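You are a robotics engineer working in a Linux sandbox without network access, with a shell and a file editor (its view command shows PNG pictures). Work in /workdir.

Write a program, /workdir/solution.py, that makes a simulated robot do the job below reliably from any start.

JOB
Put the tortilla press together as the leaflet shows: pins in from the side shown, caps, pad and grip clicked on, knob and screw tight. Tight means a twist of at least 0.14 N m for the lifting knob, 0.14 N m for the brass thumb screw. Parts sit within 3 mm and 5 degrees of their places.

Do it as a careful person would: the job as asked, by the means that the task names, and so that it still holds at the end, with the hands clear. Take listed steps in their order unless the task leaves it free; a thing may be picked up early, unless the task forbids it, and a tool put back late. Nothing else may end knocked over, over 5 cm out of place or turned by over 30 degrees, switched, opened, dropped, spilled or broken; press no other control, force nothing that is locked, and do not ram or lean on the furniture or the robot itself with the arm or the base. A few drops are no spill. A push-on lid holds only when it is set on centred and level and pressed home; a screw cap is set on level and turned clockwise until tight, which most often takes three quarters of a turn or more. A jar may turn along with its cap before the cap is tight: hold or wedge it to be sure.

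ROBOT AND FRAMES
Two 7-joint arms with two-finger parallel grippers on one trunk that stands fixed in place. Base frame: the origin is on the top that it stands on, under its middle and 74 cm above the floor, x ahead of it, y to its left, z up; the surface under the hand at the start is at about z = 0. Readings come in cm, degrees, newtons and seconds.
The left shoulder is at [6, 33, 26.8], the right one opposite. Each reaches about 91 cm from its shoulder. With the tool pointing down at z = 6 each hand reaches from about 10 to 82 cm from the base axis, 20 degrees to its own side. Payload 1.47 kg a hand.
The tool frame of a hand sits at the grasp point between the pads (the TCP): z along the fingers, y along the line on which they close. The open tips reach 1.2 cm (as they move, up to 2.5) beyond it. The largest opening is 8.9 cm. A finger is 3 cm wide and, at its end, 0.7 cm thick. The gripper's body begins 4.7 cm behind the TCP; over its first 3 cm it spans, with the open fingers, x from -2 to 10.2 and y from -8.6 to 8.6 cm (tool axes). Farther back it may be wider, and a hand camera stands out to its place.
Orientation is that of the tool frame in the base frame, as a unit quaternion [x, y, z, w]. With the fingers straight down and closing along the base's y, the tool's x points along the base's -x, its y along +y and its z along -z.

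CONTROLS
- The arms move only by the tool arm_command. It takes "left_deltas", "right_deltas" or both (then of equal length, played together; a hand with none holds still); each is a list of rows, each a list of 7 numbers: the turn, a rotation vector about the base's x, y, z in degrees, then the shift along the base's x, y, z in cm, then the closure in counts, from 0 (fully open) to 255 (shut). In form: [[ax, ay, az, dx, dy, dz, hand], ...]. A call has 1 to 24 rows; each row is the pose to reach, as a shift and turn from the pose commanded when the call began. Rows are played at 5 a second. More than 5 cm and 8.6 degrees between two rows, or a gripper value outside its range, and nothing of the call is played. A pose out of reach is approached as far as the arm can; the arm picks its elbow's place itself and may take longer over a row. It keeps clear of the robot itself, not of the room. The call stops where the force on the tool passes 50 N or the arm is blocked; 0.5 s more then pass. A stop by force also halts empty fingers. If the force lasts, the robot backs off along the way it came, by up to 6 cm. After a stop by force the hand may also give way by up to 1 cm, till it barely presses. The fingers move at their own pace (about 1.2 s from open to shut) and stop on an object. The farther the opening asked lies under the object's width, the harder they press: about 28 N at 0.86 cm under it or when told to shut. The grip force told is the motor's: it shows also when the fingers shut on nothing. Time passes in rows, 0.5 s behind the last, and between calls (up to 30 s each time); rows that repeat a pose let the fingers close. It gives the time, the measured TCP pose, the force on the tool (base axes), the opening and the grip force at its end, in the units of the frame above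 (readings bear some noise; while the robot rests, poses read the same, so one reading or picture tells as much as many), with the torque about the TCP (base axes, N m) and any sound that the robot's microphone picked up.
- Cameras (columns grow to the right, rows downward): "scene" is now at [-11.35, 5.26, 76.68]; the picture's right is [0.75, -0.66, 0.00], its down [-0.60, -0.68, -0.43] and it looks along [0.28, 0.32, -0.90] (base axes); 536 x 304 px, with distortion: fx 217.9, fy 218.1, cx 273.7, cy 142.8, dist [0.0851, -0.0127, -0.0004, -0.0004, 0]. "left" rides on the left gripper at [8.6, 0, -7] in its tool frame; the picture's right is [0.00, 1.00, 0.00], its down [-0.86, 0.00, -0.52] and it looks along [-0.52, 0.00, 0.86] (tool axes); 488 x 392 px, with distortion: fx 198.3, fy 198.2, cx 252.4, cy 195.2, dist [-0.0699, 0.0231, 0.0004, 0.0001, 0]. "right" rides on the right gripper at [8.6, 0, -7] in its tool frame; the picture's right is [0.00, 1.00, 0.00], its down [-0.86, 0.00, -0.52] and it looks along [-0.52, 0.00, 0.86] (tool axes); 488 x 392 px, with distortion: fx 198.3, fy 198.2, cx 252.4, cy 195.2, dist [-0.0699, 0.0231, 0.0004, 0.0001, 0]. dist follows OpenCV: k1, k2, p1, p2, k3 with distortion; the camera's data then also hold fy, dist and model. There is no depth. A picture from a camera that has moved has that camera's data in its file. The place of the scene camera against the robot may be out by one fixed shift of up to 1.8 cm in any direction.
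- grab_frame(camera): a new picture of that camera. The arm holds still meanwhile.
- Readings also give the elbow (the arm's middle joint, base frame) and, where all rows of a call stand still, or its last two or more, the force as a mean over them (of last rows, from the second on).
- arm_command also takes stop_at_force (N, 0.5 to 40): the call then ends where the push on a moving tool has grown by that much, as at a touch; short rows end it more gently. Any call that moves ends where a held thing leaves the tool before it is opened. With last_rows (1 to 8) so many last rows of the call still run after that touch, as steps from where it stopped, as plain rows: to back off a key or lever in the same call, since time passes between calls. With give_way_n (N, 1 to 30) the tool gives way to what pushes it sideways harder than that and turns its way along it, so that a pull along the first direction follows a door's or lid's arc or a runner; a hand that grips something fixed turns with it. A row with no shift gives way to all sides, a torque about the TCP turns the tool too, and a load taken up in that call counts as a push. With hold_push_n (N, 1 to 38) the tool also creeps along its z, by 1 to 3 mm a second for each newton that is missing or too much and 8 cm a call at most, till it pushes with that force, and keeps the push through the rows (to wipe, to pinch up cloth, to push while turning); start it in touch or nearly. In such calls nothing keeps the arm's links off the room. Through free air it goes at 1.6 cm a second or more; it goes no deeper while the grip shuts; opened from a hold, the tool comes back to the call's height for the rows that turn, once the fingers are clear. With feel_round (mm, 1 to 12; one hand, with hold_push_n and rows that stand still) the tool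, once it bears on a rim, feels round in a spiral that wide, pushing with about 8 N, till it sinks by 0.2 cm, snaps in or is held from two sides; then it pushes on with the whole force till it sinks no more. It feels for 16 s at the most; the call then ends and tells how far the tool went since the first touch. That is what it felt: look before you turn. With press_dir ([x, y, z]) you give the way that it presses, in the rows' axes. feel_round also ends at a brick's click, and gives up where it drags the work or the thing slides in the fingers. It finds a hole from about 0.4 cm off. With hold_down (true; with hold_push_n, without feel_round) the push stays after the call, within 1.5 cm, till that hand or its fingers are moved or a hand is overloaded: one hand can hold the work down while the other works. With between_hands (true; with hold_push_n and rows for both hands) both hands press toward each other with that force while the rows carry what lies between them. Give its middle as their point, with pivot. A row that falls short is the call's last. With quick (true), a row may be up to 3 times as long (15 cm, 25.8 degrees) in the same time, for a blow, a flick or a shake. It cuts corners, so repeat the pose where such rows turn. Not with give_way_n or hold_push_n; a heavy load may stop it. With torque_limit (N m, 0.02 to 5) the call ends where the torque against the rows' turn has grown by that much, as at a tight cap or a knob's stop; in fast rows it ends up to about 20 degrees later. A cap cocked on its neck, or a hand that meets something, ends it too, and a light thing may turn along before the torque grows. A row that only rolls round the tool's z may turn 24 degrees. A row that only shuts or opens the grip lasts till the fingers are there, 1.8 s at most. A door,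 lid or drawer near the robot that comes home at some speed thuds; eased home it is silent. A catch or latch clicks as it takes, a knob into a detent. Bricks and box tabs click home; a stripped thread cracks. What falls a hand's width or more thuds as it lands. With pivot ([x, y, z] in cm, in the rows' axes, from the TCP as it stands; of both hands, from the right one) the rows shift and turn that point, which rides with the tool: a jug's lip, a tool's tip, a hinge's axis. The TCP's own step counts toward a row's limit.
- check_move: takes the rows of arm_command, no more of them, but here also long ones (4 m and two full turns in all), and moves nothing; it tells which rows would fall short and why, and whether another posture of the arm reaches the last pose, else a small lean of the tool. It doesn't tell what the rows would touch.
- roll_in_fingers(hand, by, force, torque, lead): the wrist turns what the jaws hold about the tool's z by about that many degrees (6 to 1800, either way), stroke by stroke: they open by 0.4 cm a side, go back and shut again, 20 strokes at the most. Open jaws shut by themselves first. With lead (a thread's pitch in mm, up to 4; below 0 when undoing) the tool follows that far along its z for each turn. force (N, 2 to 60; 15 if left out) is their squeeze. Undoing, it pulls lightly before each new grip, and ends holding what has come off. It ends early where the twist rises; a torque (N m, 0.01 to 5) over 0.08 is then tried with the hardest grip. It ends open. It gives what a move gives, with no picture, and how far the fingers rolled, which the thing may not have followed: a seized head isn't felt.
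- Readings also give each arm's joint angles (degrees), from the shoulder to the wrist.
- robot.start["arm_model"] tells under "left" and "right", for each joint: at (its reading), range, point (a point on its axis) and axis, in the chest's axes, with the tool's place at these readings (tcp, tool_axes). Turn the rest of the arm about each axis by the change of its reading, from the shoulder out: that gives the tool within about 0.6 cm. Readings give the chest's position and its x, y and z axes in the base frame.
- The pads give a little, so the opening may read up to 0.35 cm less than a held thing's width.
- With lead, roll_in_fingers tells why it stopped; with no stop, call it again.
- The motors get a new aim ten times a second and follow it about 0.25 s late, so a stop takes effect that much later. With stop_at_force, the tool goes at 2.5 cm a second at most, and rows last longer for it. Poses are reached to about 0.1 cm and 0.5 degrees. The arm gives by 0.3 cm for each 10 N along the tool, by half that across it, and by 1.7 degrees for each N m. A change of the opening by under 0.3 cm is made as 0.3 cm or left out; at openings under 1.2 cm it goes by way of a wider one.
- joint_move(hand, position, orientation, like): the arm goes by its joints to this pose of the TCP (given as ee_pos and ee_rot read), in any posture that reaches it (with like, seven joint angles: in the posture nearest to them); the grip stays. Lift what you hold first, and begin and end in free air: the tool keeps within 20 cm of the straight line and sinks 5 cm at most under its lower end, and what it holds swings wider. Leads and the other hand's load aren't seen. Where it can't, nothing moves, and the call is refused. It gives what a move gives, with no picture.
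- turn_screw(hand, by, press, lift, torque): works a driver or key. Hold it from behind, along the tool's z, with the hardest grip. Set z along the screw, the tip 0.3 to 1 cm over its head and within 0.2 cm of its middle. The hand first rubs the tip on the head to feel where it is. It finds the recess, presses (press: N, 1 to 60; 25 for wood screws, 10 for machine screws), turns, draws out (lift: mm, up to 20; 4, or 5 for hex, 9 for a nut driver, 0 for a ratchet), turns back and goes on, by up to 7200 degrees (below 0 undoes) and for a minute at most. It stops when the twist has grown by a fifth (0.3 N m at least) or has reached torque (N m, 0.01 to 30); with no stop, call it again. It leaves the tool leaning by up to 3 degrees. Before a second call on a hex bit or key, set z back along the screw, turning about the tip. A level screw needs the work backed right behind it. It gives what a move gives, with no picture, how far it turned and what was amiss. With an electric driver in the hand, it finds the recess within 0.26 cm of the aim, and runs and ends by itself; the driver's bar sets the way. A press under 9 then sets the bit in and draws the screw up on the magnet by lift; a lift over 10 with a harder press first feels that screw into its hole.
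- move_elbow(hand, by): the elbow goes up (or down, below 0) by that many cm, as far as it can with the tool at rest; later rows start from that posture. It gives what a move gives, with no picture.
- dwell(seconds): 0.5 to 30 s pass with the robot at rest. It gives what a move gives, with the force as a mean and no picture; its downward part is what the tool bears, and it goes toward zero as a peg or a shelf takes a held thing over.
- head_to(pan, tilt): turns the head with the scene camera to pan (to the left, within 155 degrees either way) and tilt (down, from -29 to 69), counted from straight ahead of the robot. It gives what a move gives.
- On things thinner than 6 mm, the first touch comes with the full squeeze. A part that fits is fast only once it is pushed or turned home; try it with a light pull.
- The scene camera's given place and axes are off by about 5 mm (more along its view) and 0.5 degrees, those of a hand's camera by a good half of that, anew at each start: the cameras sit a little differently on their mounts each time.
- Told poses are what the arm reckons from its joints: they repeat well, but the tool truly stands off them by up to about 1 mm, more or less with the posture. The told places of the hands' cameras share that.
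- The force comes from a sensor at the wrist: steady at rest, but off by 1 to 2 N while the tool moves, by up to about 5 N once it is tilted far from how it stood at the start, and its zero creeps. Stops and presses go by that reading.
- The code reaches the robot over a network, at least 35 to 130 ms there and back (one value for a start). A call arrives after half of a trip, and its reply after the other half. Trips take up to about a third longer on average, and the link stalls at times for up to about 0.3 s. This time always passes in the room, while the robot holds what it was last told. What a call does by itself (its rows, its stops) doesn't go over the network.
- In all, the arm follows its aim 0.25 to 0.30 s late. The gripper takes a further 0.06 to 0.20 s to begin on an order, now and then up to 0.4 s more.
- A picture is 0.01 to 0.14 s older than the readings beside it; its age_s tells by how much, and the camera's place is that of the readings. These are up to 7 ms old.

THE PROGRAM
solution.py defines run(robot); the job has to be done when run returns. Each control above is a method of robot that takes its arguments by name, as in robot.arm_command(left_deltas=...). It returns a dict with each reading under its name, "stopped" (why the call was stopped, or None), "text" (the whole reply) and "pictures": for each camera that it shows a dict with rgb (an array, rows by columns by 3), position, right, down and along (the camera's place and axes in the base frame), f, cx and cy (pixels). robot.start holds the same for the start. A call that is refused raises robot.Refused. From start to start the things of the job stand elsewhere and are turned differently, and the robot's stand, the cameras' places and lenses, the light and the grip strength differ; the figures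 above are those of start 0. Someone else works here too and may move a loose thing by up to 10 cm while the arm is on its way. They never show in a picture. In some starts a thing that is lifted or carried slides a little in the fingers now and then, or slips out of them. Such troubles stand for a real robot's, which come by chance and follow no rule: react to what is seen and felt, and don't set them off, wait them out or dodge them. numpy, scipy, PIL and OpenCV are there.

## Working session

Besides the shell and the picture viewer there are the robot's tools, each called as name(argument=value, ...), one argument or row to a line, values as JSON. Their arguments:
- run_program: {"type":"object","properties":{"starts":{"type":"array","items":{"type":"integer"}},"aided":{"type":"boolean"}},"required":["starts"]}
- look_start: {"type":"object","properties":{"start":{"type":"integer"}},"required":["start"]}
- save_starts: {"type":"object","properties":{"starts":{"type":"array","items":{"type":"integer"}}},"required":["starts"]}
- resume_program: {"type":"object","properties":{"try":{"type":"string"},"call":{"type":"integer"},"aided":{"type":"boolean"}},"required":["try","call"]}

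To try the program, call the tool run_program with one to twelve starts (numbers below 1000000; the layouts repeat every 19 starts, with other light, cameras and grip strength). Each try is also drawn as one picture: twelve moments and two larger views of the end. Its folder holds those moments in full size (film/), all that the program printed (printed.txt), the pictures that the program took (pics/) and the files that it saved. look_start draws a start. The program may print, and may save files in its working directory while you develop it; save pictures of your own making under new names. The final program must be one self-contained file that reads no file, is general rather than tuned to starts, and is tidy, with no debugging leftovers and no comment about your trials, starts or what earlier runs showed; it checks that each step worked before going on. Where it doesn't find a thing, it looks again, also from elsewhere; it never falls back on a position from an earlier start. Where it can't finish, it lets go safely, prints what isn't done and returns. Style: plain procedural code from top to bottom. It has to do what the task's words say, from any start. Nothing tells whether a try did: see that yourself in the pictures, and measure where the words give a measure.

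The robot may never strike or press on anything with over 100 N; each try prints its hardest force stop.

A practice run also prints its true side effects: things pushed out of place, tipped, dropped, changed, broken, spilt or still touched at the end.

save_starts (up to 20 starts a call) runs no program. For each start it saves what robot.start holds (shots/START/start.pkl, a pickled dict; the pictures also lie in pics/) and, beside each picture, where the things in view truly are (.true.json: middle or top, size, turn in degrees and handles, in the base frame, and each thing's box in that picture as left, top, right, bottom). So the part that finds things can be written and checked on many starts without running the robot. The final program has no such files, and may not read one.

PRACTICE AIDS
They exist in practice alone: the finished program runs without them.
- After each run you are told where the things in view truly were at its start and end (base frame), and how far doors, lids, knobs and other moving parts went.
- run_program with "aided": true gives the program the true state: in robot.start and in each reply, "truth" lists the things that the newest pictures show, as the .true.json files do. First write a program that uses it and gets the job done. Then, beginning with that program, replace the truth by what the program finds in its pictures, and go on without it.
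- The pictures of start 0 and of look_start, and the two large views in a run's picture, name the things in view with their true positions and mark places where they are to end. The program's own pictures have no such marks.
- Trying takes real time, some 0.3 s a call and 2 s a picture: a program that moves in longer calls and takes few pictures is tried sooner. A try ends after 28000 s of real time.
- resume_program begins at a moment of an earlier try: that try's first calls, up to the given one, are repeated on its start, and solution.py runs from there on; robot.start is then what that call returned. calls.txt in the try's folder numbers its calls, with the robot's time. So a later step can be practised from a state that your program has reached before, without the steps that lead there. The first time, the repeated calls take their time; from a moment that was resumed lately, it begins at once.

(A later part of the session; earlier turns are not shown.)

```bash
cd /workdir && cat src/f_arms.py src/h_room.py src/i_plan.py
```

```text
# ---------------------------------------------------------------- the arms' geometry

HANDS = ("left", "right")
OTHER = {"left": "right", "right": "left"}
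SHOULDER = {"left": np.array([6.0, 33.0, 26.8]), "right": np.array([6.0, -33.0, 26.8])}
LINKS = np.array([[0, 0, 0], [0, 0, 0], [0, 0, 29.3], [5.25, 0, 0], [-7.75, 0, 34.25], [0, 0, 0], [-7.6, 0, 9.7]])
JOINT_LOW = np.array([-171, -112, -171, 1, -171, -91, -171.0])
JOINT_HIGH = np.array([171, 114, 171, 178.5, 171, 174, 171.0])


def chain(hand, joints):
    """For rows of joint angles: the tool's frames, and the place and axis of each joint."""
    side = -1.0 if hand == "left" else 1.0
    R, p, places, axes = np.tile(np.eye(3), (len(joints), 1, 1)), SHOULDER[hand], [], []
    for i, angles in enumerate(np.radians(joints).T):
        p, axis = p + R @ LINKS[i], Y if i % 2 else Z * side
        places.append(p)
        axes.append(R @ axis)
        R = R @ Rotation.from_rotvec(np.outer(angles, axis)).as_matrix()
    tools = np.tile(np.eye(4), (len(joints), 1, 1))
    tools[:, :3, :3], tools[:, :3, 3] = R * [-1, -1, 1], p + R[:, :, 2] * 15.0
    return tools, np.stack(places, axis=1), np.stack(axes, axis=1)


def postures(hand, tools):
    """Joint angles, with the elbow up, for each of some tool frames; and which of the frames they reach."""
    side = -1.0 if hand == "left" else 1.0
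    wrist = tools[:, :3, 3] - tools[:, :3, 2] * 24.7 - SHOULDER[hand]
    q = np.tile([0, -10, 0, 120, 0, 70, 0.0], (len(tools), 1))
    q[:, 0] = side * np.degrees(np.arctan2(wrist[:, 1], wrist[:, 0]))
    rest = chain(hand, q)[0][:, :3, :3].transpose(0, 2, 1) @ tools[:, :3, :3]
    q[:, 6] = side * np.degrees(np.arctan2(rest[:, 1, 0] - rest[:, 0, 1], rest[:, 0, 0] + rest[:, 1, 1]))
    for count in range(32):
        reached, places, axes = chain(hand, q)
        turns = Rotation.from_matrix(tools[:, :3, :3] @ reached[:, :3, :3].transpose(0, 2, 1)).as_rotvec()
        error = np.c_[tools[:, :3, 3] - reached[:, :3, 3], 20 * turns]
        J = np.concatenate([np.cross(axes, reached[:, None, :3, 3] - places), 20 * axes], axis=2)
        if count > 20:
            J *= ((q > JOINT_LOW) & (q < JOINT_HIGH))[:, :, None]
        solver = J @ np.linalg.inv(J.transpose(0, 2, 1) @ J + 0.3 * np.eye(6))
        step = np.degrees(solver @ error[:, :, None])
        if count < 18:
            step += (np.eye(7) - solver @ J.transpose(0, 2, 1)) @ (q * [0, 0, -0.5, 0, -0.1, 0, 0])[:, :, None]
        q = q + step[:, :, 0] / np.maximum(1, abs(step).max(axis=1) / 20)
        q[:, 6] = wrap(q[:, 6])
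        q = np.clip(q, JOINT_LOW, JOINT_HIGH)
    return q, np.linalg.norm(error, axis=1) < 0.05


def pointing_down(position, yaw, lean=0.0):
    """The tool pointing down with its camera towards yaw, its tip swung away from that side by lean."""
    return frame(position, turn(Z, yaw) @ turn(Y, lean) @ np.diag([1.0, -1.0, -1.0]))


def robot_shapes(joints, viewer):
    """The trunk and the arms, roughly, as they may show in the picture of one hand's camera."""
    part = [upright(0, 0, 0, 8, 5.8), rod((0, 0, 8), (-3, 0, 25), 4.5), rod((-3, 0, 25), (-6, 0, 45), 4.5)]
    for hand in HANDS:
        tools, places, _ = chain(hand, np.array([joints[hand]], float))
        foot, links = SHOULDER[hand] * [1, 1, 0], places[0]
        bones = [(foot, links[1], 5.6), (links[1], links[2], 8), (links[3], links[4], 6.5)]
        if hand != viewer:
            bones.append((links[5], tools[0, :3, 3], 11))
        part.append(upright(foot[0], foot[1], 0, 1.5, 6.8))
        part += [rod(a + (b - a) * k / 4, a + (b - a) * (k + 1) / 4, r) for a, b, r in bones for k in range(4)]
    return part


# ---------------------------------------------------------------- what stands where

WORLD = {}    # the frame of each thing that has been found
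BEARER = {}   # what a thing is cradled by or fitted to
DONE = set()  # the parts that are home and checked
ROOM = {"sheets": np.clip(1.65 * (GRID[..., 0] - 50), 0, 28), "strange": np.zeros(GRID.shape[:2], np.uint8)}


def put(name, T):
    """Notes a thing's frame; what it bears goes along with it."""
    if name in ("base", "board"):
        T = flat(T[0, 3], T[1, 3], heading(T[:3, 0]))
    for other, bearer in BEARER.items():
        if bearer == name and name in WORLD:
            put(other, T @ inverse(WORLD[name]) @ WORLD[other])
    WORLD[name] = T


def seat_of(name):
    bearer, place = SEATS[name]
    return WORLD[bearer] @ place


def family(name):
    """The names of all that a thing bears."""
    return [member for other, bearer in BEARER.items() if bearer == name for member in [other] + family(other)]


def borne_by(name, T, but=()):
    """The shapes and frames of what a thing bears, were it at T."""
    return [(shape_of(other), T @ inverse(WORLD[name]) @ WORLD[other]) for other in family(name) if other not in but]


def neighbours(name, T, but=()):
    """The shapes and frames of what may hide a thing, were it at T."""
    return borne_by(name, T, but) + [(shape_of(other), place) for other, place in all_but(name, *family(name)).items()
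                                     if np.linalg.norm(middle_of(other, place) - middle_of(name, T)) < 22]


def heights(things):
    """A map of how high some named frames' parts stand."""
    top = np.zeros(GRID.shape[:2], np.float32)
    pieces = [at(T, piece["corners"]) for name, T in things.items() for piece in shape_of(name) if "corners" in piece]
    for corners in sorted(pieces, key=lambda corners: corners[:, 2].max()):
        fill_hull(top, (corners[:, :2] - CORNER)[:, ::-1] / CELL, corners[:, 2].max())
    return top


def all_but(*names):
    return {name: T for name, T in WORLD.items() if name not in names}


def footprint(things, margin):
    return grown((heights(things) > 0).astype(np.uint8), int(margin / CELL)) > 0


def within(name, things, margin):
    """Whether a part comes as near as a margin to some things, seen from above."""
    return bool((footprint({name: WORLD[name]}, margin) & footprint(things, 0)).any())


def map_room(views):
    """Maps the bare table, the things that are not the job's, and the leaflets that lean at the back."""
    (wood, grey), seen = from_above(views, ("wood", "metal"), 0.0)
    known = footprint(WORLD, 2.0)
    strange = cv2.morphologyEx(((wood < 0.3) & ~known).astype(np.uint8), cv2.MORPH_OPEN, np.ones((5, 5), np.uint8))
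    depth, first = GRID[..., 0], int((47 - CORNER[0]) / CELL)
    paper = ((strange > 0) & (grey > 0.3)).astype(np.uint8)
    paper |= grown(paper, 6) & known & ~footprint(WORLD, 0.5)
    foot = 47 + CELL * ((paper > 0) | (seen == 0) | (depth > 70))[first:].argmax(axis=0)
    foot = cv2.erode(cv2.medianBlur(foot[None].astype(np.float32), 5), np.ones((1, 9), np.uint8))
    sheets = np.where(depth > foot, np.minimum(1.65 * (depth - foot) + 1.0, 28), 0).astype(np.float32)
    bare = cv2.morphologyEx(((strange == 0) & (seen > 0) & (sheets == 0)).astype(np.uint8), cv2.MORPH_OPEN, np.ones((9, 9), np.uint8))
    patches = cv2.connectedComponents(bare, connectivity=4)[1]
    ROOM.update(sheets=sheets, strange=strange * (sheets == 0) * (seen > 0), bare=patches == np.bincount(patches[bare > 0]).argmax())


def obstacles(*without):
    """Maps of heights: exact, with a narrow margin and with a wide one; and a map of the strange things."""
    exact = np.maximum(heights(all_but(*without)), ROOM["sheets"])
    return exact, grown(exact, 1), grown(exact, 5), grown(ROOM["strange"].astype(np.float32), 1)


def box_points(x, y, z, spacing):
    """Points on the faces of a box, and of its mirror image in y."""
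    sides = [np.linspace(a, b, int(np.ceil((b - a) / spacing)) + 1) for a, b in (x, y, z)]
    points = np.stack(np.meshgrid(*sides), axis=-1).reshape(-1, 3)
    points = points[((points == [x[0], y[0], z[0]]) | (points == [x[1], y[1], z[1]])).any(axis=1)]
    return np.unique(np.vstack([points, points * [1, -1, 1]]).round(3), axis=0)


def finger_points(opening):
    tip, y = tip_reach(opening), opening / 2
    return np.vstack([box_points((-1.35, 1.35), (y + 0.15, y + 0.55), (tip - 0.7, tip), 0.7),
                      box_points((-1.35, 1.35), (y + 1.05, y + 1.05), (tip - 3.5, tip - 1.65), 1.0)])


def body_points(opening):
    return np.vstack([box_points((-0.8, 0.8), (opening / 2 + 1.5, opening / 2 + 2), (-3.0, -2.0), 2),
                      box_points((-0.8, 0.8), (4.0, 4.2 + opening / 2), (-6.0, -4.5), 2),
                      box_points((-2.2, 2.2), (-5, 5), (-4.7, -4.7), 2.5), box_points((-3.7, 3.7), (-5, 5), (-26, -11), 5),
                      box_points((7.2, 10.3), (-1.4, 1.4), (-9, -6), 3.1), box_points((-6, -6), (-1.8, 1.8), (-15, -9.6), 3)])


def spread(tools, points):
    return (points.astype(np.float32) @ tools[:, :3, :3].transpose(0, 2, 1).astype(np.float32)) + tools[:, None, :3, 3].astype(np.float32)


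def headroom(points, top):
    """For each set of points, the least height over a map."""
    return (points[..., 2] - top[cells(points)]).min(axis=-1)


def room_from_robot(hand, points):
    """For each set of points, the least distance left to the trunk and to the arms' pedestals."""
    def away(centre):
        return np.linalg.norm(points[..., :2] - centre[:2], axis=-1)
    height = points[..., 2]
    pedestal = np.where((height > 3.3) & (height < 9), 7.6, 6.5)
    own, other = (away(SHOULDER[arm] + 1.2 * X) for arm in (hand, OTHER[hand]))
    return np.min([away(np.zeros(2)) - 5.2, own - pedestal, other - np.where(height > 15, 11.0, pedestal)], axis=0).min(axis=-1)


# ---------------------------------------------------------------- choosing grasps

# The width at which the jaws meet a part, and how far they open to take it.
WIDTH = {"base": 5.8, "liner": 1.4, "plate": 1.2, "lever": 1.4, "pin": 1.57, "cap": 1.57, "grip": 1.9, "pad": 2.4,
         "knob": 2.75, "screw": 2.45}
OPENING = {kind: width + (1.4 if kind == "cap" else 1.9) for kind, width in WIDTH.items()}
# Round parts: the stretch of the axis that the jaws can hold.
STRETCH = {"pin": (7.3, 9.1), "cap": (0, 1.78), "grip": (2.2, 5.6), "pad": (0, 1.3), "knob": (1.6, 2.7), "screw": (1.5, 2.62)}
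# Grasps that leave a round part free to go on: the tool's slants to the axis, how near to the part's origin
# the fingers come, and how far they reach past the axis.
FITTING = {"pin": ((90,), (7.6,), (0.9, 0.6, 0.4)), "cap": ((90,), (1.28,), (0.55, 0.4)), "grip": ((90, 75, 105), (2.45,), (0.8, 0.5)),
           "pad": ((0, 15, 30, 45), (0.3, 0.5), (1.5, 1.1, 0.7)),
           "knob": ((0, 15, 30, 45, 60), (1.2, 1.6, 2.0), (1.5, 1.1, 0.7)),
           "screw": ((0, 15, 30, 45, 60), (1.2, 1.6, 2.0), (1.5, 1.1, 0.7))}
# Other parts: the lowest points of the finger tips, the best side for the camera, and the leans allowed.
HANDLES = {"base": ([(0, 9.9, 1.3), (0, -9.9, 1.3)], 90, (0, -15, 15)),
           "liner": ([(9.3, 0, 0.5)], -90, (0, -15, 15, -30, 30)), "plate": ([(0, 3.0, 0.9)], 90, (0, -10, 10, -20, 20)),
           "lever": ([(0, 7.0, 2.8)], -90, (0, -10, 10, -20, 20))}
# From how far away a part goes to its seat, along its own z.
LEAD_IN = {"liner": 1.2, "plate": 2.7, "lever": 2.8, "pin": 7.7, "cap": 1.7, "grip": 7.9, "pad": 1.6, "knob": 1.8, "screw": 1.7}
THREADED = ("knob", "screw")
FIRST_TURN = flat(0, 0, -40)
HOVER = 13.0
SIDE_WALL = 90.0   # how far to the right of the parts board the table ends at a wall
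FAILED = []   # hands and tool frames that the robot could not get to
BUSY = ["left"]   # the hand that is not parked


def round_grasps(kind, slants, lows, beyonds):
    """Tool frames in a round part's axes, with what speaks against each."""
    tools, costs, tip = [], [], tip_reach(WIDTH[kind])
    stretch = np.outer(np.linspace(*STRETCH[kind], 30), Z)
    length = np.ptp(STRETCH[kind])
    for slant, low, beyond, side in itertools.product(slants, lows, beyonds, (1, -1)):
        s, c = np.sin(np.radians(slant)), np.cos(np.radians(slant))
        axes = axes_about((-s, 0, -c), (side * c, 0, -side * s))
        T = frame(np.array([1.5 * abs(c) - beyond, 0, low + 1.5 * s]) - axes[:, 2] * tip, axes)
        local = at(inverse(T), stretch)
        held = length * np.mean((abs(local[:, 0]) < 1.5) & (local[:, 2] < tip - 0.2))
        if held > 0.42:
            blind = side < 0 and kind in ("pin", "cap", "grip")
            askew = kind in THREADED and (slant, beyond) != (0, 1.5)
            tools.append(T)
            costs.append(4 * max(0, 1 - held / min(length, 2.5)) + abs(1.5 - beyond) + 3 * blind + 1.5 * askew)
    return np.array(tools), np.array(costs) - min(costs)


def tip_at(point, yaw, lean, opening):
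    """The tool frame in which the lowest edge of the finger tips is as high as a point, and their middle over it."""
    return pointing_down(point + Z * 1.5 * abs(np.sin(np.radians(lean))), yaw, lean) @ frame(-Z * tip_reach(opening))


def grasps(kind, fitting):
    if kind in HANDLES:
        points, yaw, leans = HANDLES[kind]
        choices, blind = list(itertools.product(points, (0, 180), leans)), 2.0 if fitting and kind != "liner" else 0.2
        return (np.array([tip_at(point, yaw + turned, lean, WIDTH[kind]) for point, turned, lean in choices]),
                np.array([blind * turned / 180 for _, turned, _ in choices]))
    if fitting:
        return round_grasps(kind, *FITTING[kind])
    first, last = STRETCH[kind]
    slants = (75, 90, 105) if kind in ("pin", "grip") else range(0, 181, 15)
    return round_grasps(kind, slants, np.arange(first - 2.85, last - 0.4, 0.3), (0.4, 0.7, 1.1, 1.5, 1.9, 2.3))


def spins(name, T):
    """All the frames that put a part in the same place."""
    if kind_of(name) in HANDLES:
        return T[None]
    level = frame(T[:3, 3], axes_about(T[:3, 2], Z if abs(T[2, 2]) < 0.9 else X))
    return np.array([level @ flat(0, 0, spin) for spin in range(0, 360, 10)])


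def raised(T, height):
    T = np.array(T)
    T[..., 2, 3] = np.maximum(T[..., 2, 3], height)
    return T


def strain(hand, tools, openings, maps, limit=2000):
    """What speaks against each of some tool frames: infinite where the hand would touch something or can't get there."""
    exact, narrow, padded, strange = maps
    lean, roll = np.degrees(np.arccos(np.clip(-tools[:, 2, 2], -1, 1))), abs(tools[:, 2, 1])
    cost = np.where((lean < 67) & (roll < 0.52), (lean / 30) ** 2 + (roll / 0.3) ** 2 + 0.4 * (hand not in BUSY), np.inf)
    for failed_hand, T in FAILED:
        if failed_hand == hand:
            near = ramp(np.linalg.norm(tools[:, :2, 3] - T[:2, 3], axis=1), 6, 2)
            cost += near * (1.5 + 7 * ramp(abs(tools[:, :3, :3] - T[:3, :3]).max(axis=(1, 2)), 0.6, 0.1))
    live = np.flatnonzero(np.isfinite(cost))
    fingers = spread(tools[live], np.vstack([finger_points(opening) for opening in openings]))
    clear = headroom(fingers, exact)
    live, fingers, clear = live[clear > 0.08], fingers[clear > 0.08], clear[clear > 0.08]
    body = spread(tools[live], body_points(max(openings)))
    above, beside = headroom(body, padded), np.minimum(room_from_robot(hand, body), room_from_robot(hand, fingers))
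    extra = 2 * ramp(clear, 0.3, 0.08) + 1.2 * (headroom(fingers, narrow) < 0) + 0.4 * (headroom(fingers, padded) < 0)
    extra += ramp(above, 2.5, 0.6) + 2 * ramp(beside, 2.5, 0)
    extra += 8 * (strange[cells(fingers)] * (fingers[..., 2] < 3)).mean(axis=1) + 4 * (strange[cells(body)] * ramp(body[..., 2], 14, 4)).max(axis=1)
    cost[live] += np.where((above > 0.6) & (beside > 0), extra, np.inf)
    total, live = np.full(len(tools), np.inf), live[np.argsort(cost[live])[:limit]]
    live = live[np.isfinite(cost[live])]
    if len(live):
        q, reached = postures(hand, np.concatenate([tools[live], raised(tools[live], HOVER)]))
        elbow_to_wall = SHOULDER[hand][1] + LINKS[2, 2] * np.sin(np.radians(q[:, 1])) - WORLD["board"][1, 3] + SIDE_WALL
        reached &= elbow_to_wall > 10
        awkward = 1.5 * ramp(q[:, 3], 170, 178) + 5 * ramp(q[:, 3], 70, 30) + abs(q[:, 2]) / 15
        awkward += ramp(abs(q[:, 6]), 140, 171) + abs(q[:, 6]) / 500
        total[live] = cost[live] + np.where(reached, awkward, np.inf).reshape(2, -1).max(axis=0)
    return total


def placing_strain(name, hand, goals, tools, fitting):
    """What speaks against bringing a part to each goal with each grasp, as a table of grasps by goals."""
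    kind, maps = kind_of(name), obstacles(name, *family(name))
    stages = [np.eye(4)]
    if fitting and kind in THREADED:
        stages += [FIRST_TURN]
    if fitting and kind in ("pin", "cap", "grip"):
        stages += [frame(Z * back) for back in np.arange(LEAD_IN[kind], 0, -2.7)]
    costs = [strain(hand, ((goals @ stage)[None] @ tools[:, None]).reshape(-1, 4, 4), (WIDTH[kind], WIDTH[kind] + 1.2)[:1 if count else 2], maps)
             for count, stage in enumerate(stages)]
    return np.max(costs, axis=0).reshape(len(tools), len(goals))


def taking_strain(name, hand, starts, tools):
    """What speaks against taking a part at each start with each grasp, as a table of grasps by starts."""
    openings = WIDTH[kind_of(name)], OPENING[kind_of(name)]
    return strain(hand, (starts[None] @ tools[:, None]).reshape(-1, 4, 4), openings, obstacles(name), 6000).reshape(len(tools), len(starts))


def best_way(name, start, goals, fitting, extra=0.0, hands=HANDS):
    """The hand, grasp, start frame and goal frame that bring a part from its start to one of some goals, or None."""
    starts, ways = spins(name, start), []
    tools, costs = grasps(kind_of(name), fitting)
    for hand in hands if len(goals) else ():
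        taking = taking_strain(name, hand, starts, tools)
        usable = np.flatnonzero(np.isfinite(taking.min(axis=1)))
        if len(usable):
            placing = placing_strain(name, hand, goals, tools[usable], fitting) + extra
            total = costs[usable] + taking[usable].min(axis=1) + placing.min(axis=1)
            best = total.argmin()
            ways.append({"cost": total[best], "hand": hand, "grasp": tools[usable[best]], "fitting": fitting,
                         "start": starts[taking[usable[best]].argmin()], "goal": goals[placing[best].argmin()]})
    return cheapest(ways)


def cheapest(ways):
    return min((way for way in ways if way and np.isfinite(way["cost"])), key=lambda way: way["cost"], default=None)


def way_to_seat(name, start):
    return best_way(name, start, spins(name, seat_of(name)), True)


def seat_is_open(name):
    """Whether either hand could bring a part to its seat."""
    goals, tools = spins(name, seat_of(name)), grasps(kind_of(name), True)[0]
    return any(np.isfinite(placing_strain(name, hand, goals, tools, True).min()) for hand in HANDS)


def free_spots(name, count):
    """Points of the bare table with room to set a part down, the handiest first."""
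    radius = np.linalg.norm((CORNERS[kind_of(name)] - MIDDLE[kind_of(name)])[:, :2 if kind_of(name) in HANDLES else 3], axis=1).max()
    free = ROOM["bare"] & ~footprint(all_but(name), 0.5) & (GRID[..., 1] > WORLD["board"][1, 3] - 18)
    spare = cv2.distanceTransform(free.astype(np.uint8), cv2.DIST_L2, 5) * CELL - radius
    left, right, trunk = (np.linalg.norm(GRID - centre[:2], axis=-1) for centre in (SHOULDER["left"], SHOULDER["right"], np.zeros(2)))
    handy = np.minimum(spare, 6) - 0.5 * np.maximum(28 - np.minimum(left, right), 0) - 0.5 * np.maximum(20 - trunk, 0)
    handy -= 0.1 * np.maximum(np.maximum(left, right) - 66, 0) + 0.5 * np.maximum(GRID[..., 0] - 43, 0)
    handy[spare < (0.0 if radius > 6 else 1.5)] = -np.inf
    spots = []
    while len(spots) < count and np.isfinite(handy.max()):
        spots.append(GRID[np.unravel_index(handy.argmax(), handy.shape)])
        handy[np.linalg.norm(GRID - spots[-1], axis=-1) < 7] = -np.inf
    return spots


def releases(name, spot, tilts, drops=(0.0,)):
    """Frames in which a part may be let go over a spot, with what speaks against each. The first tilt is the best."""
    frames, costs = [], []
    for tilt, drop, yaw in itertools.product(tilts, drops, range(0, 360, 30)):
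        for spin in (0,) if kind_of(name) in HANDLES else (0, 180):
            frames.append(resting(name, spot, yaw, tilt, drop) @ flat(0, 0, spin))
            costs.append(3 * drop + abs(tilt - tilts[0]) / 10)
    return np.array(frames), np.array(costs)


def way_by_table(name, start):
    """A way to a place on the table from which the part gets to its seat more easily, or None.

    A part that lies the wrong way up is turned by about a quarter at a time."""
    kind, rest, ways = kind_of(name), rest_of(name, start), []
    options = [((rest,), (0.0,))] if rest in {"pad": (0,), "cap": (90,)}.get(kind, (0, 57, 69, 85.5, 90)) else []
    if rest == 180 or kind == "cap" and rest == 0:
        options.append(((90, 105) if rest else (90, 75, 60), (0.0, 0.4, 0.8, 1.2)))
    elif kind == "pad" and rest == 90:
        options.append(((0, 15, 30), (0.0, 0.4, 0.8)))
    elif kind in THREADED and rest:
        options.append(((0,) if kind == "knob" else (57,), (0.0,)))
    for spot, (tilts, drops), hand in itertools.product(free_spots(name, 8), options, HANDS):
        if sum(way["hand"] == hand for way in ways) < 3:
            goals, extra = releases(name, spot, tilts, drops)
            way = best_way(name, start, goals, False, extra, (hand,))
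            onward = way and (way_to_seat(name, way["goal"]) if len(drops) == 1 else {"cost": 6.0})
            ways += [{**way, "cost": way["cost"] + onward["cost"] + 3}] if onward else []
    return cheapest(ways)


def slidable(name, goals):
    """For each of some frames, whether a thing can be slid there over the bare table."""
    others = all_but(name, *family(name))
    taken = ~ROOM["bare"] | footprint(others, 1.0 if name == "base" else 0.5)
    if name == "base":
        taken |= footprint({other: T for other, T in others.items() if kind_of(other) in RESTS and other not in BEARER}, 3.0)
    outline = np.vstack([at(inverse(WORLD[name]) @ WORLD[part], CORNERS[kind_of(part)][::2]) for part in [name] + family(name)])
    before, after = at(WORLD[name], outline), spread(goals, outline)
    return np.all([taken[cells(before + (after - before) * share)].sum(axis=1) <= taken[cells(before)].sum() * (1 - share)
                   for share in (0.5, 0.75, 1.0)], axis=0)


def cramping(bases):
    """For each of some frames of the base, how much room the hands lack for the work that is left."""
    points = [(0, 14, 0), (-5, -2.2, 0), (5, -2.2, 0)]
    for end, y in (("back", HINGE_Y), ("front", -HINGE_Y)):
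        needs = ((-4.8,), (6.5, 8.0) * (end + " cap" not in DONE), (-12.4, -10.5, -8.5, -6.5) * (BEARER.get(end + " pin") != "base"))
        points += [(x, y, 0) for need in needs for x in need]
    points = spread(bases, np.array(points))
    tall = cv2.distanceTransform((heights(all_but("base", *family("base"))) < 2.5).astype(np.uint8), cv2.DIST_L2, 5) * CELL
    pedestal = np.min([np.linalg.norm((points - SHOULDER[hand])[..., :2], axis=-1) for hand in HANDS], axis=0)
    lacks = [19 - pedestal, 13 - np.linalg.norm(points, axis=-1), ROOM["sheets"][cells(points + 4 * X)] / 3, 3 * (3.8 - tall[cells(points[:, 1:])])]
    return sum(np.maximum(lack.max(axis=1), 0) for lack in lacks)


def roomier_places(yaws, gain):
    """The best few frames that the base can be slid to for more room, with what speaks against each."""
    base, moves = WORLD["base"], np.array(list(itertools.product(range(-12, 13), range(-12, 13), yaws)))
    places = np.array([shifted(base, (dx, dy, 0)) @ flat(0, 0, yaw) for dx, dy, yaw in moves])
    costs = cramping(places) + 0.2 * np.hypot(*moves[:, :2].T) + 0.1 * abs(moves[:, :2] @ base[:2, 0]) + 0.05 * abs(moves[:, 2])
    usable = np.flatnonzero(slidable("base", places) & (costs < cramping(base[None])[0] - gain))
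    best = usable[np.argsort(costs[usable])[:16]]
    return places[best], costs[best]


def handier_places(name):
    """Frames that a loose part can be slid to and then be taken from, with what speaks against each."""
    places = np.array([shifted(WORLD[name], turn(Z, way) @ X * 5.5) for way in range(0, 360, 20)])
    places, tools = places[slidable(name, places)], grasps(kind_of(name), False)[0][::1 if name in HANDLES else 5]
    return places, np.array([min(taking_strain(name, hand, spins(name, place), tools).min() for hand in HANDS) for place in places])


def way_to_shove(name, places, costs):
    """The hand and the tool's frames at start and end with which the shut fingers shove a thing to one of some places, or None."""
    things, ways = [name] + family(name), []
    own, middle = heights({thing: WORLD[thing] for thing in things}), at(WORLD[name], MIDDLE[kind_of(name)] * (name not in ("liner", "plate")))
    stances = np.array([tip_at(np.r_[middle[:2], 1.4 if name == "base" else 0.15], yaw, lean, 0)
                        for yaw in range(0, 360, 30) for lean in (0, 15, 30, 45, -15, -30)])
    fingers, backs = spread(stances, finger_points(0)), np.arange(17, -1, -0.25)
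    for place, cost in zip(places, costs):
        shift, starts = (place - WORLD[name])[:3, 3], stances.copy()
        touching = np.array([headroom(fingers - unit(shift) * back, own) < 0 for back in backs])
        starts[:, :3, 3] -= np.outer(backs[touching.argmax(axis=0)] + 1.0, unit(shift))
        ends = shifted(starts, shift + 0.8 * unit(shift))
        for hand in HANDS if np.isfinite(cost) else ():
            total = np.max([strain(hand, starts, (0,), obstacles())] +
                           [strain(hand, tools, (0,), obstacles(*things)) for tools in ((starts + ends) / 2, ends)], axis=0)
            ways.append({"cost": cost + total.min(), "hand": hand, "start": starts[total.argmin()], "end": ends[total.argmin()]})
    return cheapest(ways)
```

```bash
cd /workdir && cat src/j_motion.py src/k_watch.py
```

```text
# ---------------------------------------------------------------- moving the arms

NOW = {}    # the robot, its latest readings, and how many snaps it has heard
CLOSURE = {"left": 0, "right": 0}
LOAD = {}   # the part that is held: name, hand, the way planned, and its frame in the tool's axes as taken and as last seen
LOST = {}   # the things to be looked for, each with its last frame
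INSPECTED = set()   # the loose parts that have been seen from close by
LAID = set()   # the parts that a hand has laid down, so that it is known which way round they are
PARK = {"left": pointing_down((26, 77, 38), 70), "right": pointing_down((46, -35, 38), 0)}


class Trouble(Exception):
    """A step did not go as it should."""


def tool(hand):
    return frame(NOW[hand + "_ee_pos"], Rotation.from_quat(NOW[hand + "_ee_rot"]).as_matrix())


def gap(hand):
    return NOW[hand + "_finger_gap"]


def joints_of(hand):
    return np.array(NOW[hand + "_joint angles"], float)


def load_frame():
    return tool(LOAD["hand"]) @ LOAD["frame"]


def forget(name):
    """Notes that a thing has to be looked for again."""
    if LOAD.get("name") == name:
        LOST[name] = load_frame()
        LOAD.clear()
    else:
        LOST[name] = WORLD[name]
    INSPECTED.discard(name)
    if name not in ("base", "board"):
        WORLD.pop(name, None)
        BEARER.pop(name, None)


def lose(name, why):
    forget(name)
    LAID.discard(name)
    raise Trouble("the %s %s" % (name, why))


def call(control, **arguments):
    """Runs one of the robot's controls and notes its readings. Tells why it stopped or was refused, if it was."""
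    try:
        NOW.update(getattr(NOW["robot"], control)(**arguments))
    except NOW["robot"].Refused as refusal:
        return str(refusal)
    NOW["snaps"] += any(line.startswith("heard") and "snap" in line for line in NOW["text"].splitlines())
    if LOAD and gap(LOAD["hand"]) < WIDTH[kind_of(LOAD["name"])] / 2:
        lose(LOAD["name"], "has slipped out of the fingers")
    return NOW["stopped"]


def play(hand, frames, **options):
    """Moves the tool through some frames, five a second."""
    here = tool(hand)
    for first in range(0, len(frames), 20):
        batch = frames[first:first + 20]
        rows = [[*map(float, rotation_between(here, T)), *map(float, T[:3, 3] - here[:3, 3]), CLOSURE[hand]] for T in batch]
        stopped, here = call("arm_command", **{hand + "_deltas": rows}, **options), batch[-1]
        if stopped:
            return stopped
    return None


def move(hand, goal, step=3.0, **options):
    """Moves the tool in a straight line."""
    here = tool(hand)
    shift, turning = goal[:3, 3] - here[:3, 3], rotation_between(here, goal)
    count = max(1, int(np.ceil(max(np.linalg.norm(shift) / step, np.linalg.norm(turning) / 7))))
    frames = [frame(here[:3, 3] + shift * k / count, turn(turning, np.linalg.norm(turning) * k / count) @ here[:3, :3]) for k in range(1, count + 1)]
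    return play(hand, frames + frames[-1:], **options)


def apart(A, B):
    """How far two frames differ, with six degrees counted as a centimetre."""
    return float(max(np.linalg.norm(A[:3, 3] - B[:3, 3]), np.linalg.norm(rotation_between(A, B)) / 6))


def hand_points(hand):
    """Points all over a hand and what it holds, in the tool's axes."""
    held = [at(LOAD["frame"], joined(shape_of(LOAD["name"]))["points"][::3])] if LOAD else []
    return np.vstack([finger_points(gap(hand)), body_points(gap(hand)), *held])


def lifted(hand, T, vector):
    """A tool frame moved upwards, and aside in the plane of the pads if the robot's pedestals are in its way up."""
    across, shifts = unit(np.cross(T[:3, 1], Z)), np.arange(-4, 4.1, 0.5)
    tools = np.array([shifted(T, vector * [1, 1, 0] + across * shift + Z * rise) for shift in shifts for rise in (1.5, 4, 7)])
    room = room_from_robot(hand, spread(tools, hand_points(hand))).reshape(len(shifts), -1).min(axis=1)
    return shifted(T, vector + across * shifts[(np.minimum(room, 0.7) - 0.3 * abs(shifts)).argmax()])


def backed(hand, T, distance):
    """A tool frame drawn back upwards, in the plane of the pads."""
    up = unit(Z - T[:3, 1] * T[2, 1])
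    return lifted(hand, T, unit(2 * up - T[:3, 2]) * distance)


def give_up(hand, goal):
    FAILED.append((hand, goal))
    raise Trouble("the %s hand did not get to %s" % (hand, np.round(goal[:3, 3])))


def settle(hand, goal):
    """Goes to a frame nearby and trims what is left over."""
    for _ in range(3):
        if apart(tool(hand), goal) < 0.08 or move(hand, goal, 1.5):
            break
    if apart(tool(hand), goal) > 0.4:
        give_up(hand, goal)


def push(hand, goal, limit, step=0.3):
    """Moves straight towards a frame till something pushes back. Tells how far short of it the tool ends."""
    left = np.inf
    for _ in range(4):
        stopped = move(hand, goal, step, stop_at_force=limit)
        before, left = left, np.linalg.norm(goal[:3, 3] - tool(hand)[:3, 3])
        if not stopped or left < 0.15 or before - left < 0.12:
            break
    if not stopped and left > 0.6:
        FAILED.append((hand, goal))
    return left


def set_gap(hand, opening):
    closure = round(float(np.clip(255 * (1 - opening / OPEN_GAP), 0, 255)))
    if closure != CLOSURE[hand] or abs(gap(hand) - opening) > 0.3:
        CLOSURE[hand] = closure
        play(hand, [tool(hand)])


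def swing(hand, goal):
    """Moves an arm by its joints, into the posture with the elbow up."""
    return call("joint_move", hand=hand, position=goal[:3, 3].tolist(), like=postures(hand, goal[None])[0][0].tolist(),
                orientation=Rotation.from_matrix(goal[:3, :3]).as_quat().tolist())


def route(hand, goal):
    """Closely spaced frames along a low, clear way from above the tool to above a goal."""
    here, share = tool(hand), np.linspace(0, 1, 121)
    path = chain(hand, joints_of(hand) + np.outer(share, postures(hand, raised(goal, HOVER)[None])[0][0] - joints_of(hand)))[0]
    path[0], path[-1] = here, goal
    ends = path[[0, -1], :3, 3] - SHOULDER[hand] * [1, 1, 0]
    bearing, radius, level = (np.interp(share, (0, 1), values) for values in
                              (np.arctan2(ends[:, 1], ends[:, 0]), np.linalg.norm(ends[:, :2], axis=1), ends[:, 2]))
    points, (_, _, padded, strange) = hand_points(hand), obstacles()
    top, ways = np.maximum(np.maximum(padded + 1.3, 6.3), strange * (6.3 if LOAD else 12.5)), []
    for bulge in (0, -3, 3, -7, 7, -12, 12):
        out = np.clip(radius + bulge * np.sin(np.pi * share), min(21 if hand == "left" else 38, radius.min()), max(66, radius.max()))
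        path[:, :3, 3] = SHOULDER[hand] * [1, 1, 0] + np.c_[out * np.cos(bearing), out * np.sin(bearing), 0 * out]
        cloud = spread(path, points)
        need, along = -headroom(cloud, top), np.r_[0, np.linalg.norm(np.diff(cloud, axis=0), axis=-1).max(axis=1).cumsum()]
        path[:, 2, 3] = np.maximum((need - 0.6 * abs(along - along[:, None])).max(axis=1), level)
        squeeze = ramp(room_from_robot(hand, spread(path, points)), 2.5, -2).sum()
        ways.append((path[:, 2, 3].max() + path[:, 2, 3].mean() + 0.15 * abs(bulge) + squeeze, path.copy()))
    return min(ways, key=lambda way: way[0])[1]


def glide(hand, goal):
    """Lifts the tool, takes it across, and lowers it to a goal in free air."""
    if not LOAD and abs(joints_of(hand)[2] - postures(hand, raised(tool(hand), 18)[None])[0][0, 2]) > 25:
        move(hand, raised(tool(hand), 18))
        swing(hand, tool(hand))
    path = route(hand, goal)
    rows = [path[0]]
    for T, ahead in zip(path, path[1:]):
        if np.linalg.norm(ahead[:3, 3] - rows[-1][:3, 3]) > 4 or np.linalg.norm(rotation_between(rows[-1], ahead)) > 7.8:
            rows.append(T)
    stopped = apart(tool(hand), path[0]) > 0.3 and move(hand, path[0])
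    stopped = stopped or play(hand, rows[1:] + [path[-1]] * 2)
    if apart(tool(hand), path[-1]) > 1 and not (stopped and "force" in stopped):
        stopped = move(hand, raised(tool(hand), 17)) or swing(hand, raised(path[-1], 17))
    if stopped or apart(tool(hand), goal) > 0.3 and move(hand, goal) or apart(tool(hand), goal) > 1:
        give_up(hand, goal)


def travel(hand, goal):
    """Takes a hand to a goal, with the other one parked out of its way."""
    if hand not in BUSY:
        glide(OTHER[hand], PARK[OTHER[hand]])
        BUSY[0] = hand
    glide(hand, goal)


def look(hand):
    picture = NOW["robot"].grab_frame(camera=hand)["pictures"][hand]
    loads = [(shape_of(LOAD["name"]), load_frame())] if LOAD else []
    return make_view(picture, hand, tool(hand), gap(hand), robot_shapes({arm: joints_of(arm) for arm in HANDS}, hand), loads)


# ---------------------------------------------------------------- keeping track of the parts

# The places and leans from which the table is surveyed. The right arm stays stretched: its elbow has little room.
SURVEY = {"right": ((41, -12, -5), (28, 2, 8), (32, 12, -15)), "left": ((27, 78, -15), (30, 57, -15), (30, 35, -15))}
# The least and the most that a part's colour counts for when it is checked in its place.
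COLOUR_WORTH = {"base": (0.35, 0.35), "pad": (0.1, 0.4), "lever": (0.08, 0.4), "pin": (-1, 0.55)}
SURE = {"base": 1.0, "board": 1.2, "liner": 1.2, "plate": 1.1, "lever": 1.05}   # marks that a search must reach; for other parts less will do


def survey(count):
    """Pictures of the whole table; each count has other viewpoints. The first also tell how the cameras sit."""
    views = []
    for hand, spots in SURVEY.items():
        for (x, y, lean), opening in zip(spots, (OPEN_GAP, 5.0, 2.0)):
            travel(hand, pointing_down((x + 5 * (count % 3), y, 34), 10 + 25 * (count % 3) * np.sign(y), lean))
            set_gap(hand, opening)
            views.append(look(hand))
        if count == 0:
            MOUNT[hand] = fit_mount(views[-3:])[0]
    return views


def views_of(point, distance):
    """Pictures of a point's surroundings from three sides."""
    yaws = np.arange(0, 360, 30)
    tools = np.array([pointing_down((*point[:2], 0), yaw, lean) @ frame((2, 0, -distance)) for yaw in yaws for lean in (-10, 10, -30)])
    costs = {hand: strain(hand, tools, (gap(hand),), obstacles()) for hand in ([LOAD["hand"]] if LOAD else HANDS)}
    hand, views = min(costs, key=lambda hand: np.sort(costs[hand])[:12].clip(0, 30).sum()), []
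    while len(views) < 3 and np.isfinite(costs[hand].min()):
        best = costs[hand].argmin()
        costs[hand][abs(wrap(np.repeat(yaws, 3) - yaws[best // 3])) < 50] = np.inf
        travel(hand, tools[best])
        views.append(look(hand))
    return views


def hinge_viewpoint(hand, T, end):
    """The tool frame near a given one that shows most of a hinge and of the base's rim past the fingers and their load."""
    shifts = np.array(list(itertools.product(range(-18, 19, 3), range(-18, 19, 3), (4, 8))))
    tools, maps = np.array([shifted(T, shift) for shift in shifts]), obstacles()
    lugs = [(x, end * y, z) for x in (-LUG_X, LUG_X) for y, z in ((8.4, 3.0), (HINGE_Y, 4.8), (10.8, 3.6), (11.4, 3.3))]
    spots = spread(inverse(tools), at(WORLD["base"], [*lugs, *ring((0, 0, 2.5), Z, 7.8)["points"][::30]])).reshape(-1, 3)
    local, hiding = at(inverse(MOUNT[hand]), spots), finger_shapes(gap(hand)) + (placed(shape_of(LOAD["name"]), LOAD["frame"]) if LOAD else [])
    shown = (abs(local[:, :2]) < local[:, 2:] * [1.05, 0.85]).all(axis=1) & ~hidden_by(hiding, MOUNT[hand][:3, 3], spots)
    worth = (shown / np.linalg.norm(local, axis=1)).reshape(len(tools), -1).mean(axis=1)
    points = spread(tools, hand_points(hand))
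    clear = np.minimum(headroom(points, maps[2]), room_from_robot(hand, points)) > 0.8
    costs = np.minimum(strain(hand, tools, (gap(hand),), maps), 50) + 100 * ~clear + 0.05 * np.linalg.norm(shifts, axis=1)
    return tools[(costs - 300 * worth).argmin()]


def spot(name, views, near=None):
    """Searches some views for a lost thing, and notes where it is if they show it."""
    others = all_but(name, *family(name))
    if kind_of(name) not in ("base", "board"):
        colour = COLOUR[kind_of(name)]
        alike = {"white": ("white", "metal"), "metal": ("white", "metal")}.get(colour, (colour,))
        others = {other: T for other, T in others.items() if near is None and other != "board" or COLOUR[kind_of(other)] in alike}
    allowed = (GRID[..., 0] > -5) & (ROOM["sheets"] < 8) & ~footprint(others, 0.6)
    if near is not None:
        allowed &= np.linalg.norm(GRID - near[:2], axis=-1) < 16
    elif name != "board" and "board" in WORLD:
        allowed &= GRID[..., 1] > WORLD["board"][1, 3] - 38
    mark, T = search(name, views, allowed) if views else (0, None)
    if mark > SURE.get(name, 0.85):
        last, known = LOST.pop(name), name == "grip" or kind_of(name) == "cap" and name in LAID
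        put(name, T @ END_FOR_END[kind_of(name)] if known and T[:3, 2] @ last[:3, 2] < -0.3 else T)
    if name == "board" and name in WORLD and not family(name) and not DONE:
        for part, place in CRADLES.items():
            WORLD[part], BEARER[part] = WORLD[name] @ place, name


def find(name):
    """Looks for a thing on its seat if it was last about there, else round that place, then all over the table."""
    if LOST[name] is not None:
        point = middle_of(name, LOST[name])
        views, bearer = views_of(point, 21), SEATS.get(name, (None,))[0]
        near = bearer in WORLD and np.linalg.norm(point - middle_of(name, seat_of(name))) < LEAD_IN[kind_of(name)]
        if near and NOW["troubles"] % 4 != 3 and on_seat(name, views):
            BEARER[name] = bearer
            del LOST[name]
        else:
            spot(name, views, point)
    if name in LOST and not LOAD:
        views, NOW["surveys"] = survey(NOW["surveys"]), NOW["surveys"] + 1
        for thing in list(LOST):
            spot(thing, views)
        if not LOST:
            map_room(views)
    if name in LOST:
        if LOAD:
            LOAD["misses"] = np.inf
        raise Trouble("the %s can't be found" % name)


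def inspect(name):
    """Looks at a loose round part from close by, to tell how it lies."""
    point = middle_of(name, WORLD[name])
    forget(name)
    spot(name, views_of(point, 12), point)
    if name in LOST:
        find(name)
    if np.linalg.norm(middle_of(name, WORLD[name]) - point) < 3:
        INSPECTED.add(name)


def refit(name, views, freedom=IN_PLACE, pivot=None, starts=NEARBY, enough=0.72):
    """Fits a thing that should be about where it was last seen. Tells whether it is."""
    mark, share, T = 0.0, 0.0, None
    for start in starts:
        if share < enough:
            fitted, met = fit_thing(name, WORLD[name] @ start, views, freedom, pivot)
            colour = np.clip(colour_match(name, fitted, views), *COLOUR_WORTH.get(kind_of(name), (-1, 0.4)))
            mark, share, T = max((mark, share, T), (met + colour, met, fitted), key=lambda found: found[0])
    found = mark > 0.76 - 0.015 * min(NOW["troubles"], 4)
    if found:
        put(name, T)
    return found


def standing_out(name):
    """How far a round part stands out from its seat, along its z."""
    return at(inverse(seat_of(name)), middle_of(name, WORLD[name]))[2] - MIDDLE[kind_of(name)][2]


def on_seat(name, views):
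    """Looks for a part on its seat or, if it is round, on the last of its way there. Tells whether it is there."""
    kind, before = kind_of(name), WORLD.get(name)
    put(name, seat_of(name))
    if kind in HANDLES:
        found = refit(name, views, IN_PLACE * [1, 1, 2, 6, 3, 3])
    else:
        backs = [frame(Z * back) for back in np.arange(0, LEAD_IN[kind] - 0.55, 0.8 if LEAD_IN[kind] > 2 else 0.5)]
        found = refit(name, views, ON_AXIS, WORLD[name] @ frame(MIDDLE[kind]), backs, 1.0)
        found = found and -0.45 < standing_out(name) < ENTRY[kind][0] + 0.7
    if not found and before is None:
        del WORLD[name]
    return found


def check_loose(name, views):
    """Makes sure where a part lies that is about to be taken."""
    kind, T = kind_of(name), WORLD[name]
    if BEARER.get(name) == "board":
        if len(views) == 1 and not refit("board", views, ON_FLOOR):
            lose("board", "has been moved")
        T = WORLD["board"] @ CRADLES[name] if len(views) == 1 else T
        freedom = IN_PLACE * [1, 1, 0.1, 0.3, 0.3, 1.5] * (2 if kind == "lever" else 1)
    else:
        freedom = ON_FLOOR * ([1, 1, 3, 8, 8, 1] if kind in ("liner", "plate", "lever") else 1)
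    T = fit_thing(name, T, views, freedom)[0]
    shown = [len(seen_edges(view, shape_of(name), T, neighbours(name, T))[0]) for view in views]
    clear = views[-1] if shown[-1] > 0.4 * shown[0] else views[0]
    if judged(name, T, [clear], freedom / 100, NARROW[-1:])[0] < (0.55 if kind == "pin" else 0.68) - 0.03 * min(NOW["troubles"], 6):
        FAILED.extend([(clear["camera"], clear["tool"])] * (NOW["troubles"] > 0))
        lose(name, "is not where it was")
    put(name, T)


def check_bearer(name, views):
    """Makes sure where a part's seat is: first by the whole press, then by the seat's bearer, which may have some play."""
    for other in SEATS:
        if other in DONE:
            put(other, seat_of(other))
    bearer, before = SEATS[name][0], WORLD["base"]
    pivot = frame(seat_of(name)[:3, 3], before[:3, :3])
    if not refit("base", views, IN_PLACE, pivot):
        lose("base", "has been moved")
    steady = apart(before, WORLD["base"]) < 0.7
    if bearer == "base":
        hinge = WORLD["base"] @ frame(Y * HINGE_Y)
        starts = [hinge @ flat(0, 0, yaw) @ frame(-Y * HINGE_Y) for yaw in ((0, 1.5, -1.5) if "plate" in DONE else (0,))]
        fits = [fit_thing("base", T, views, IN_PLACE / 2, pivot, NARROW, whole=False) for T in starts + [before] * steady]
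        put("base", fits[np.argmax([share + 0.03 * (count == len(starts)) for count, (_, share) in enumerate(fits)])][0])
    else:
        if steady:
            put("base", before)
        hinge = WORLD["base"] @ frame((0, HINGE_Y if bearer == "plate" else -HINGE_Y, HINGE_Z))
        refit(bearer, views, HINGED, hinge, [flat(0, 0, yaw) for yaw in (0, 2, -2)])


def swap_ends():
    """Notes that the held part is the other way round than it seemed, and has to be put down."""
    swap = END_FOR_END.get(kind_of(LOAD["name"]), np.eye(4))
    LOAD.update({key: LOAD[key] @ swap for key in ("taken", "frame", "lay")}, misses=np.inf)


def check_load(views):
    """Makes sure how the held part sits in the fingers: as it was taken, unless it has clearly slid down."""
    name, hand = LOAD["name"], LOAD["hand"]
    down = unit(-tool(hand)[2, :3] * [1, 0, 1])
    pivot = frame(Z * (tip_reach(gap(hand)) - 0.7), np.column_stack([np.cross(Y, down), Y, down]))
    squashed = np.diag([1, min(1, gap(hand) / 2.12) if name == "grip" else 1, 1, 1])
    fits = [fit(shape_of(name), shifted(squashed @ LOAD["taken"], down * drop), views, SLID if drop else AS_TAKEN, pivot, NARROW, held=True)
            for drop in (0, 0.3, 0.6, 0.9, 1.2)]
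    T, share = max(fits[1:], key=lambda found: found[1])
    if share < fits[0][1] + (0.22 if kind_of(name) in ("pin", "screw") else 0.13):
        T, share = fits[0]
    if share < 0.48 - 0.03 * NOW["troubles"]:
        LOAD["misses"] = np.inf
        raise Trouble("the %s has turned in the fingers" % name)
    T = inverse(squashed) @ T
    LOAD["frame"] = frame(T[:3, 3], Rotation.from_matrix(T[:3, :3]).as_matrix())
    for view in views:
        view["loads"] = [(shape_of(name), view["tool"] @ LOAD["frame"])]
    if NOW["troubles"] < 8 and ends_match(name, load_frame(), views[-1:]) < -0.25:
        swap_ends()
        raise Trouble("the %s is held the wrong way round" % name)
```

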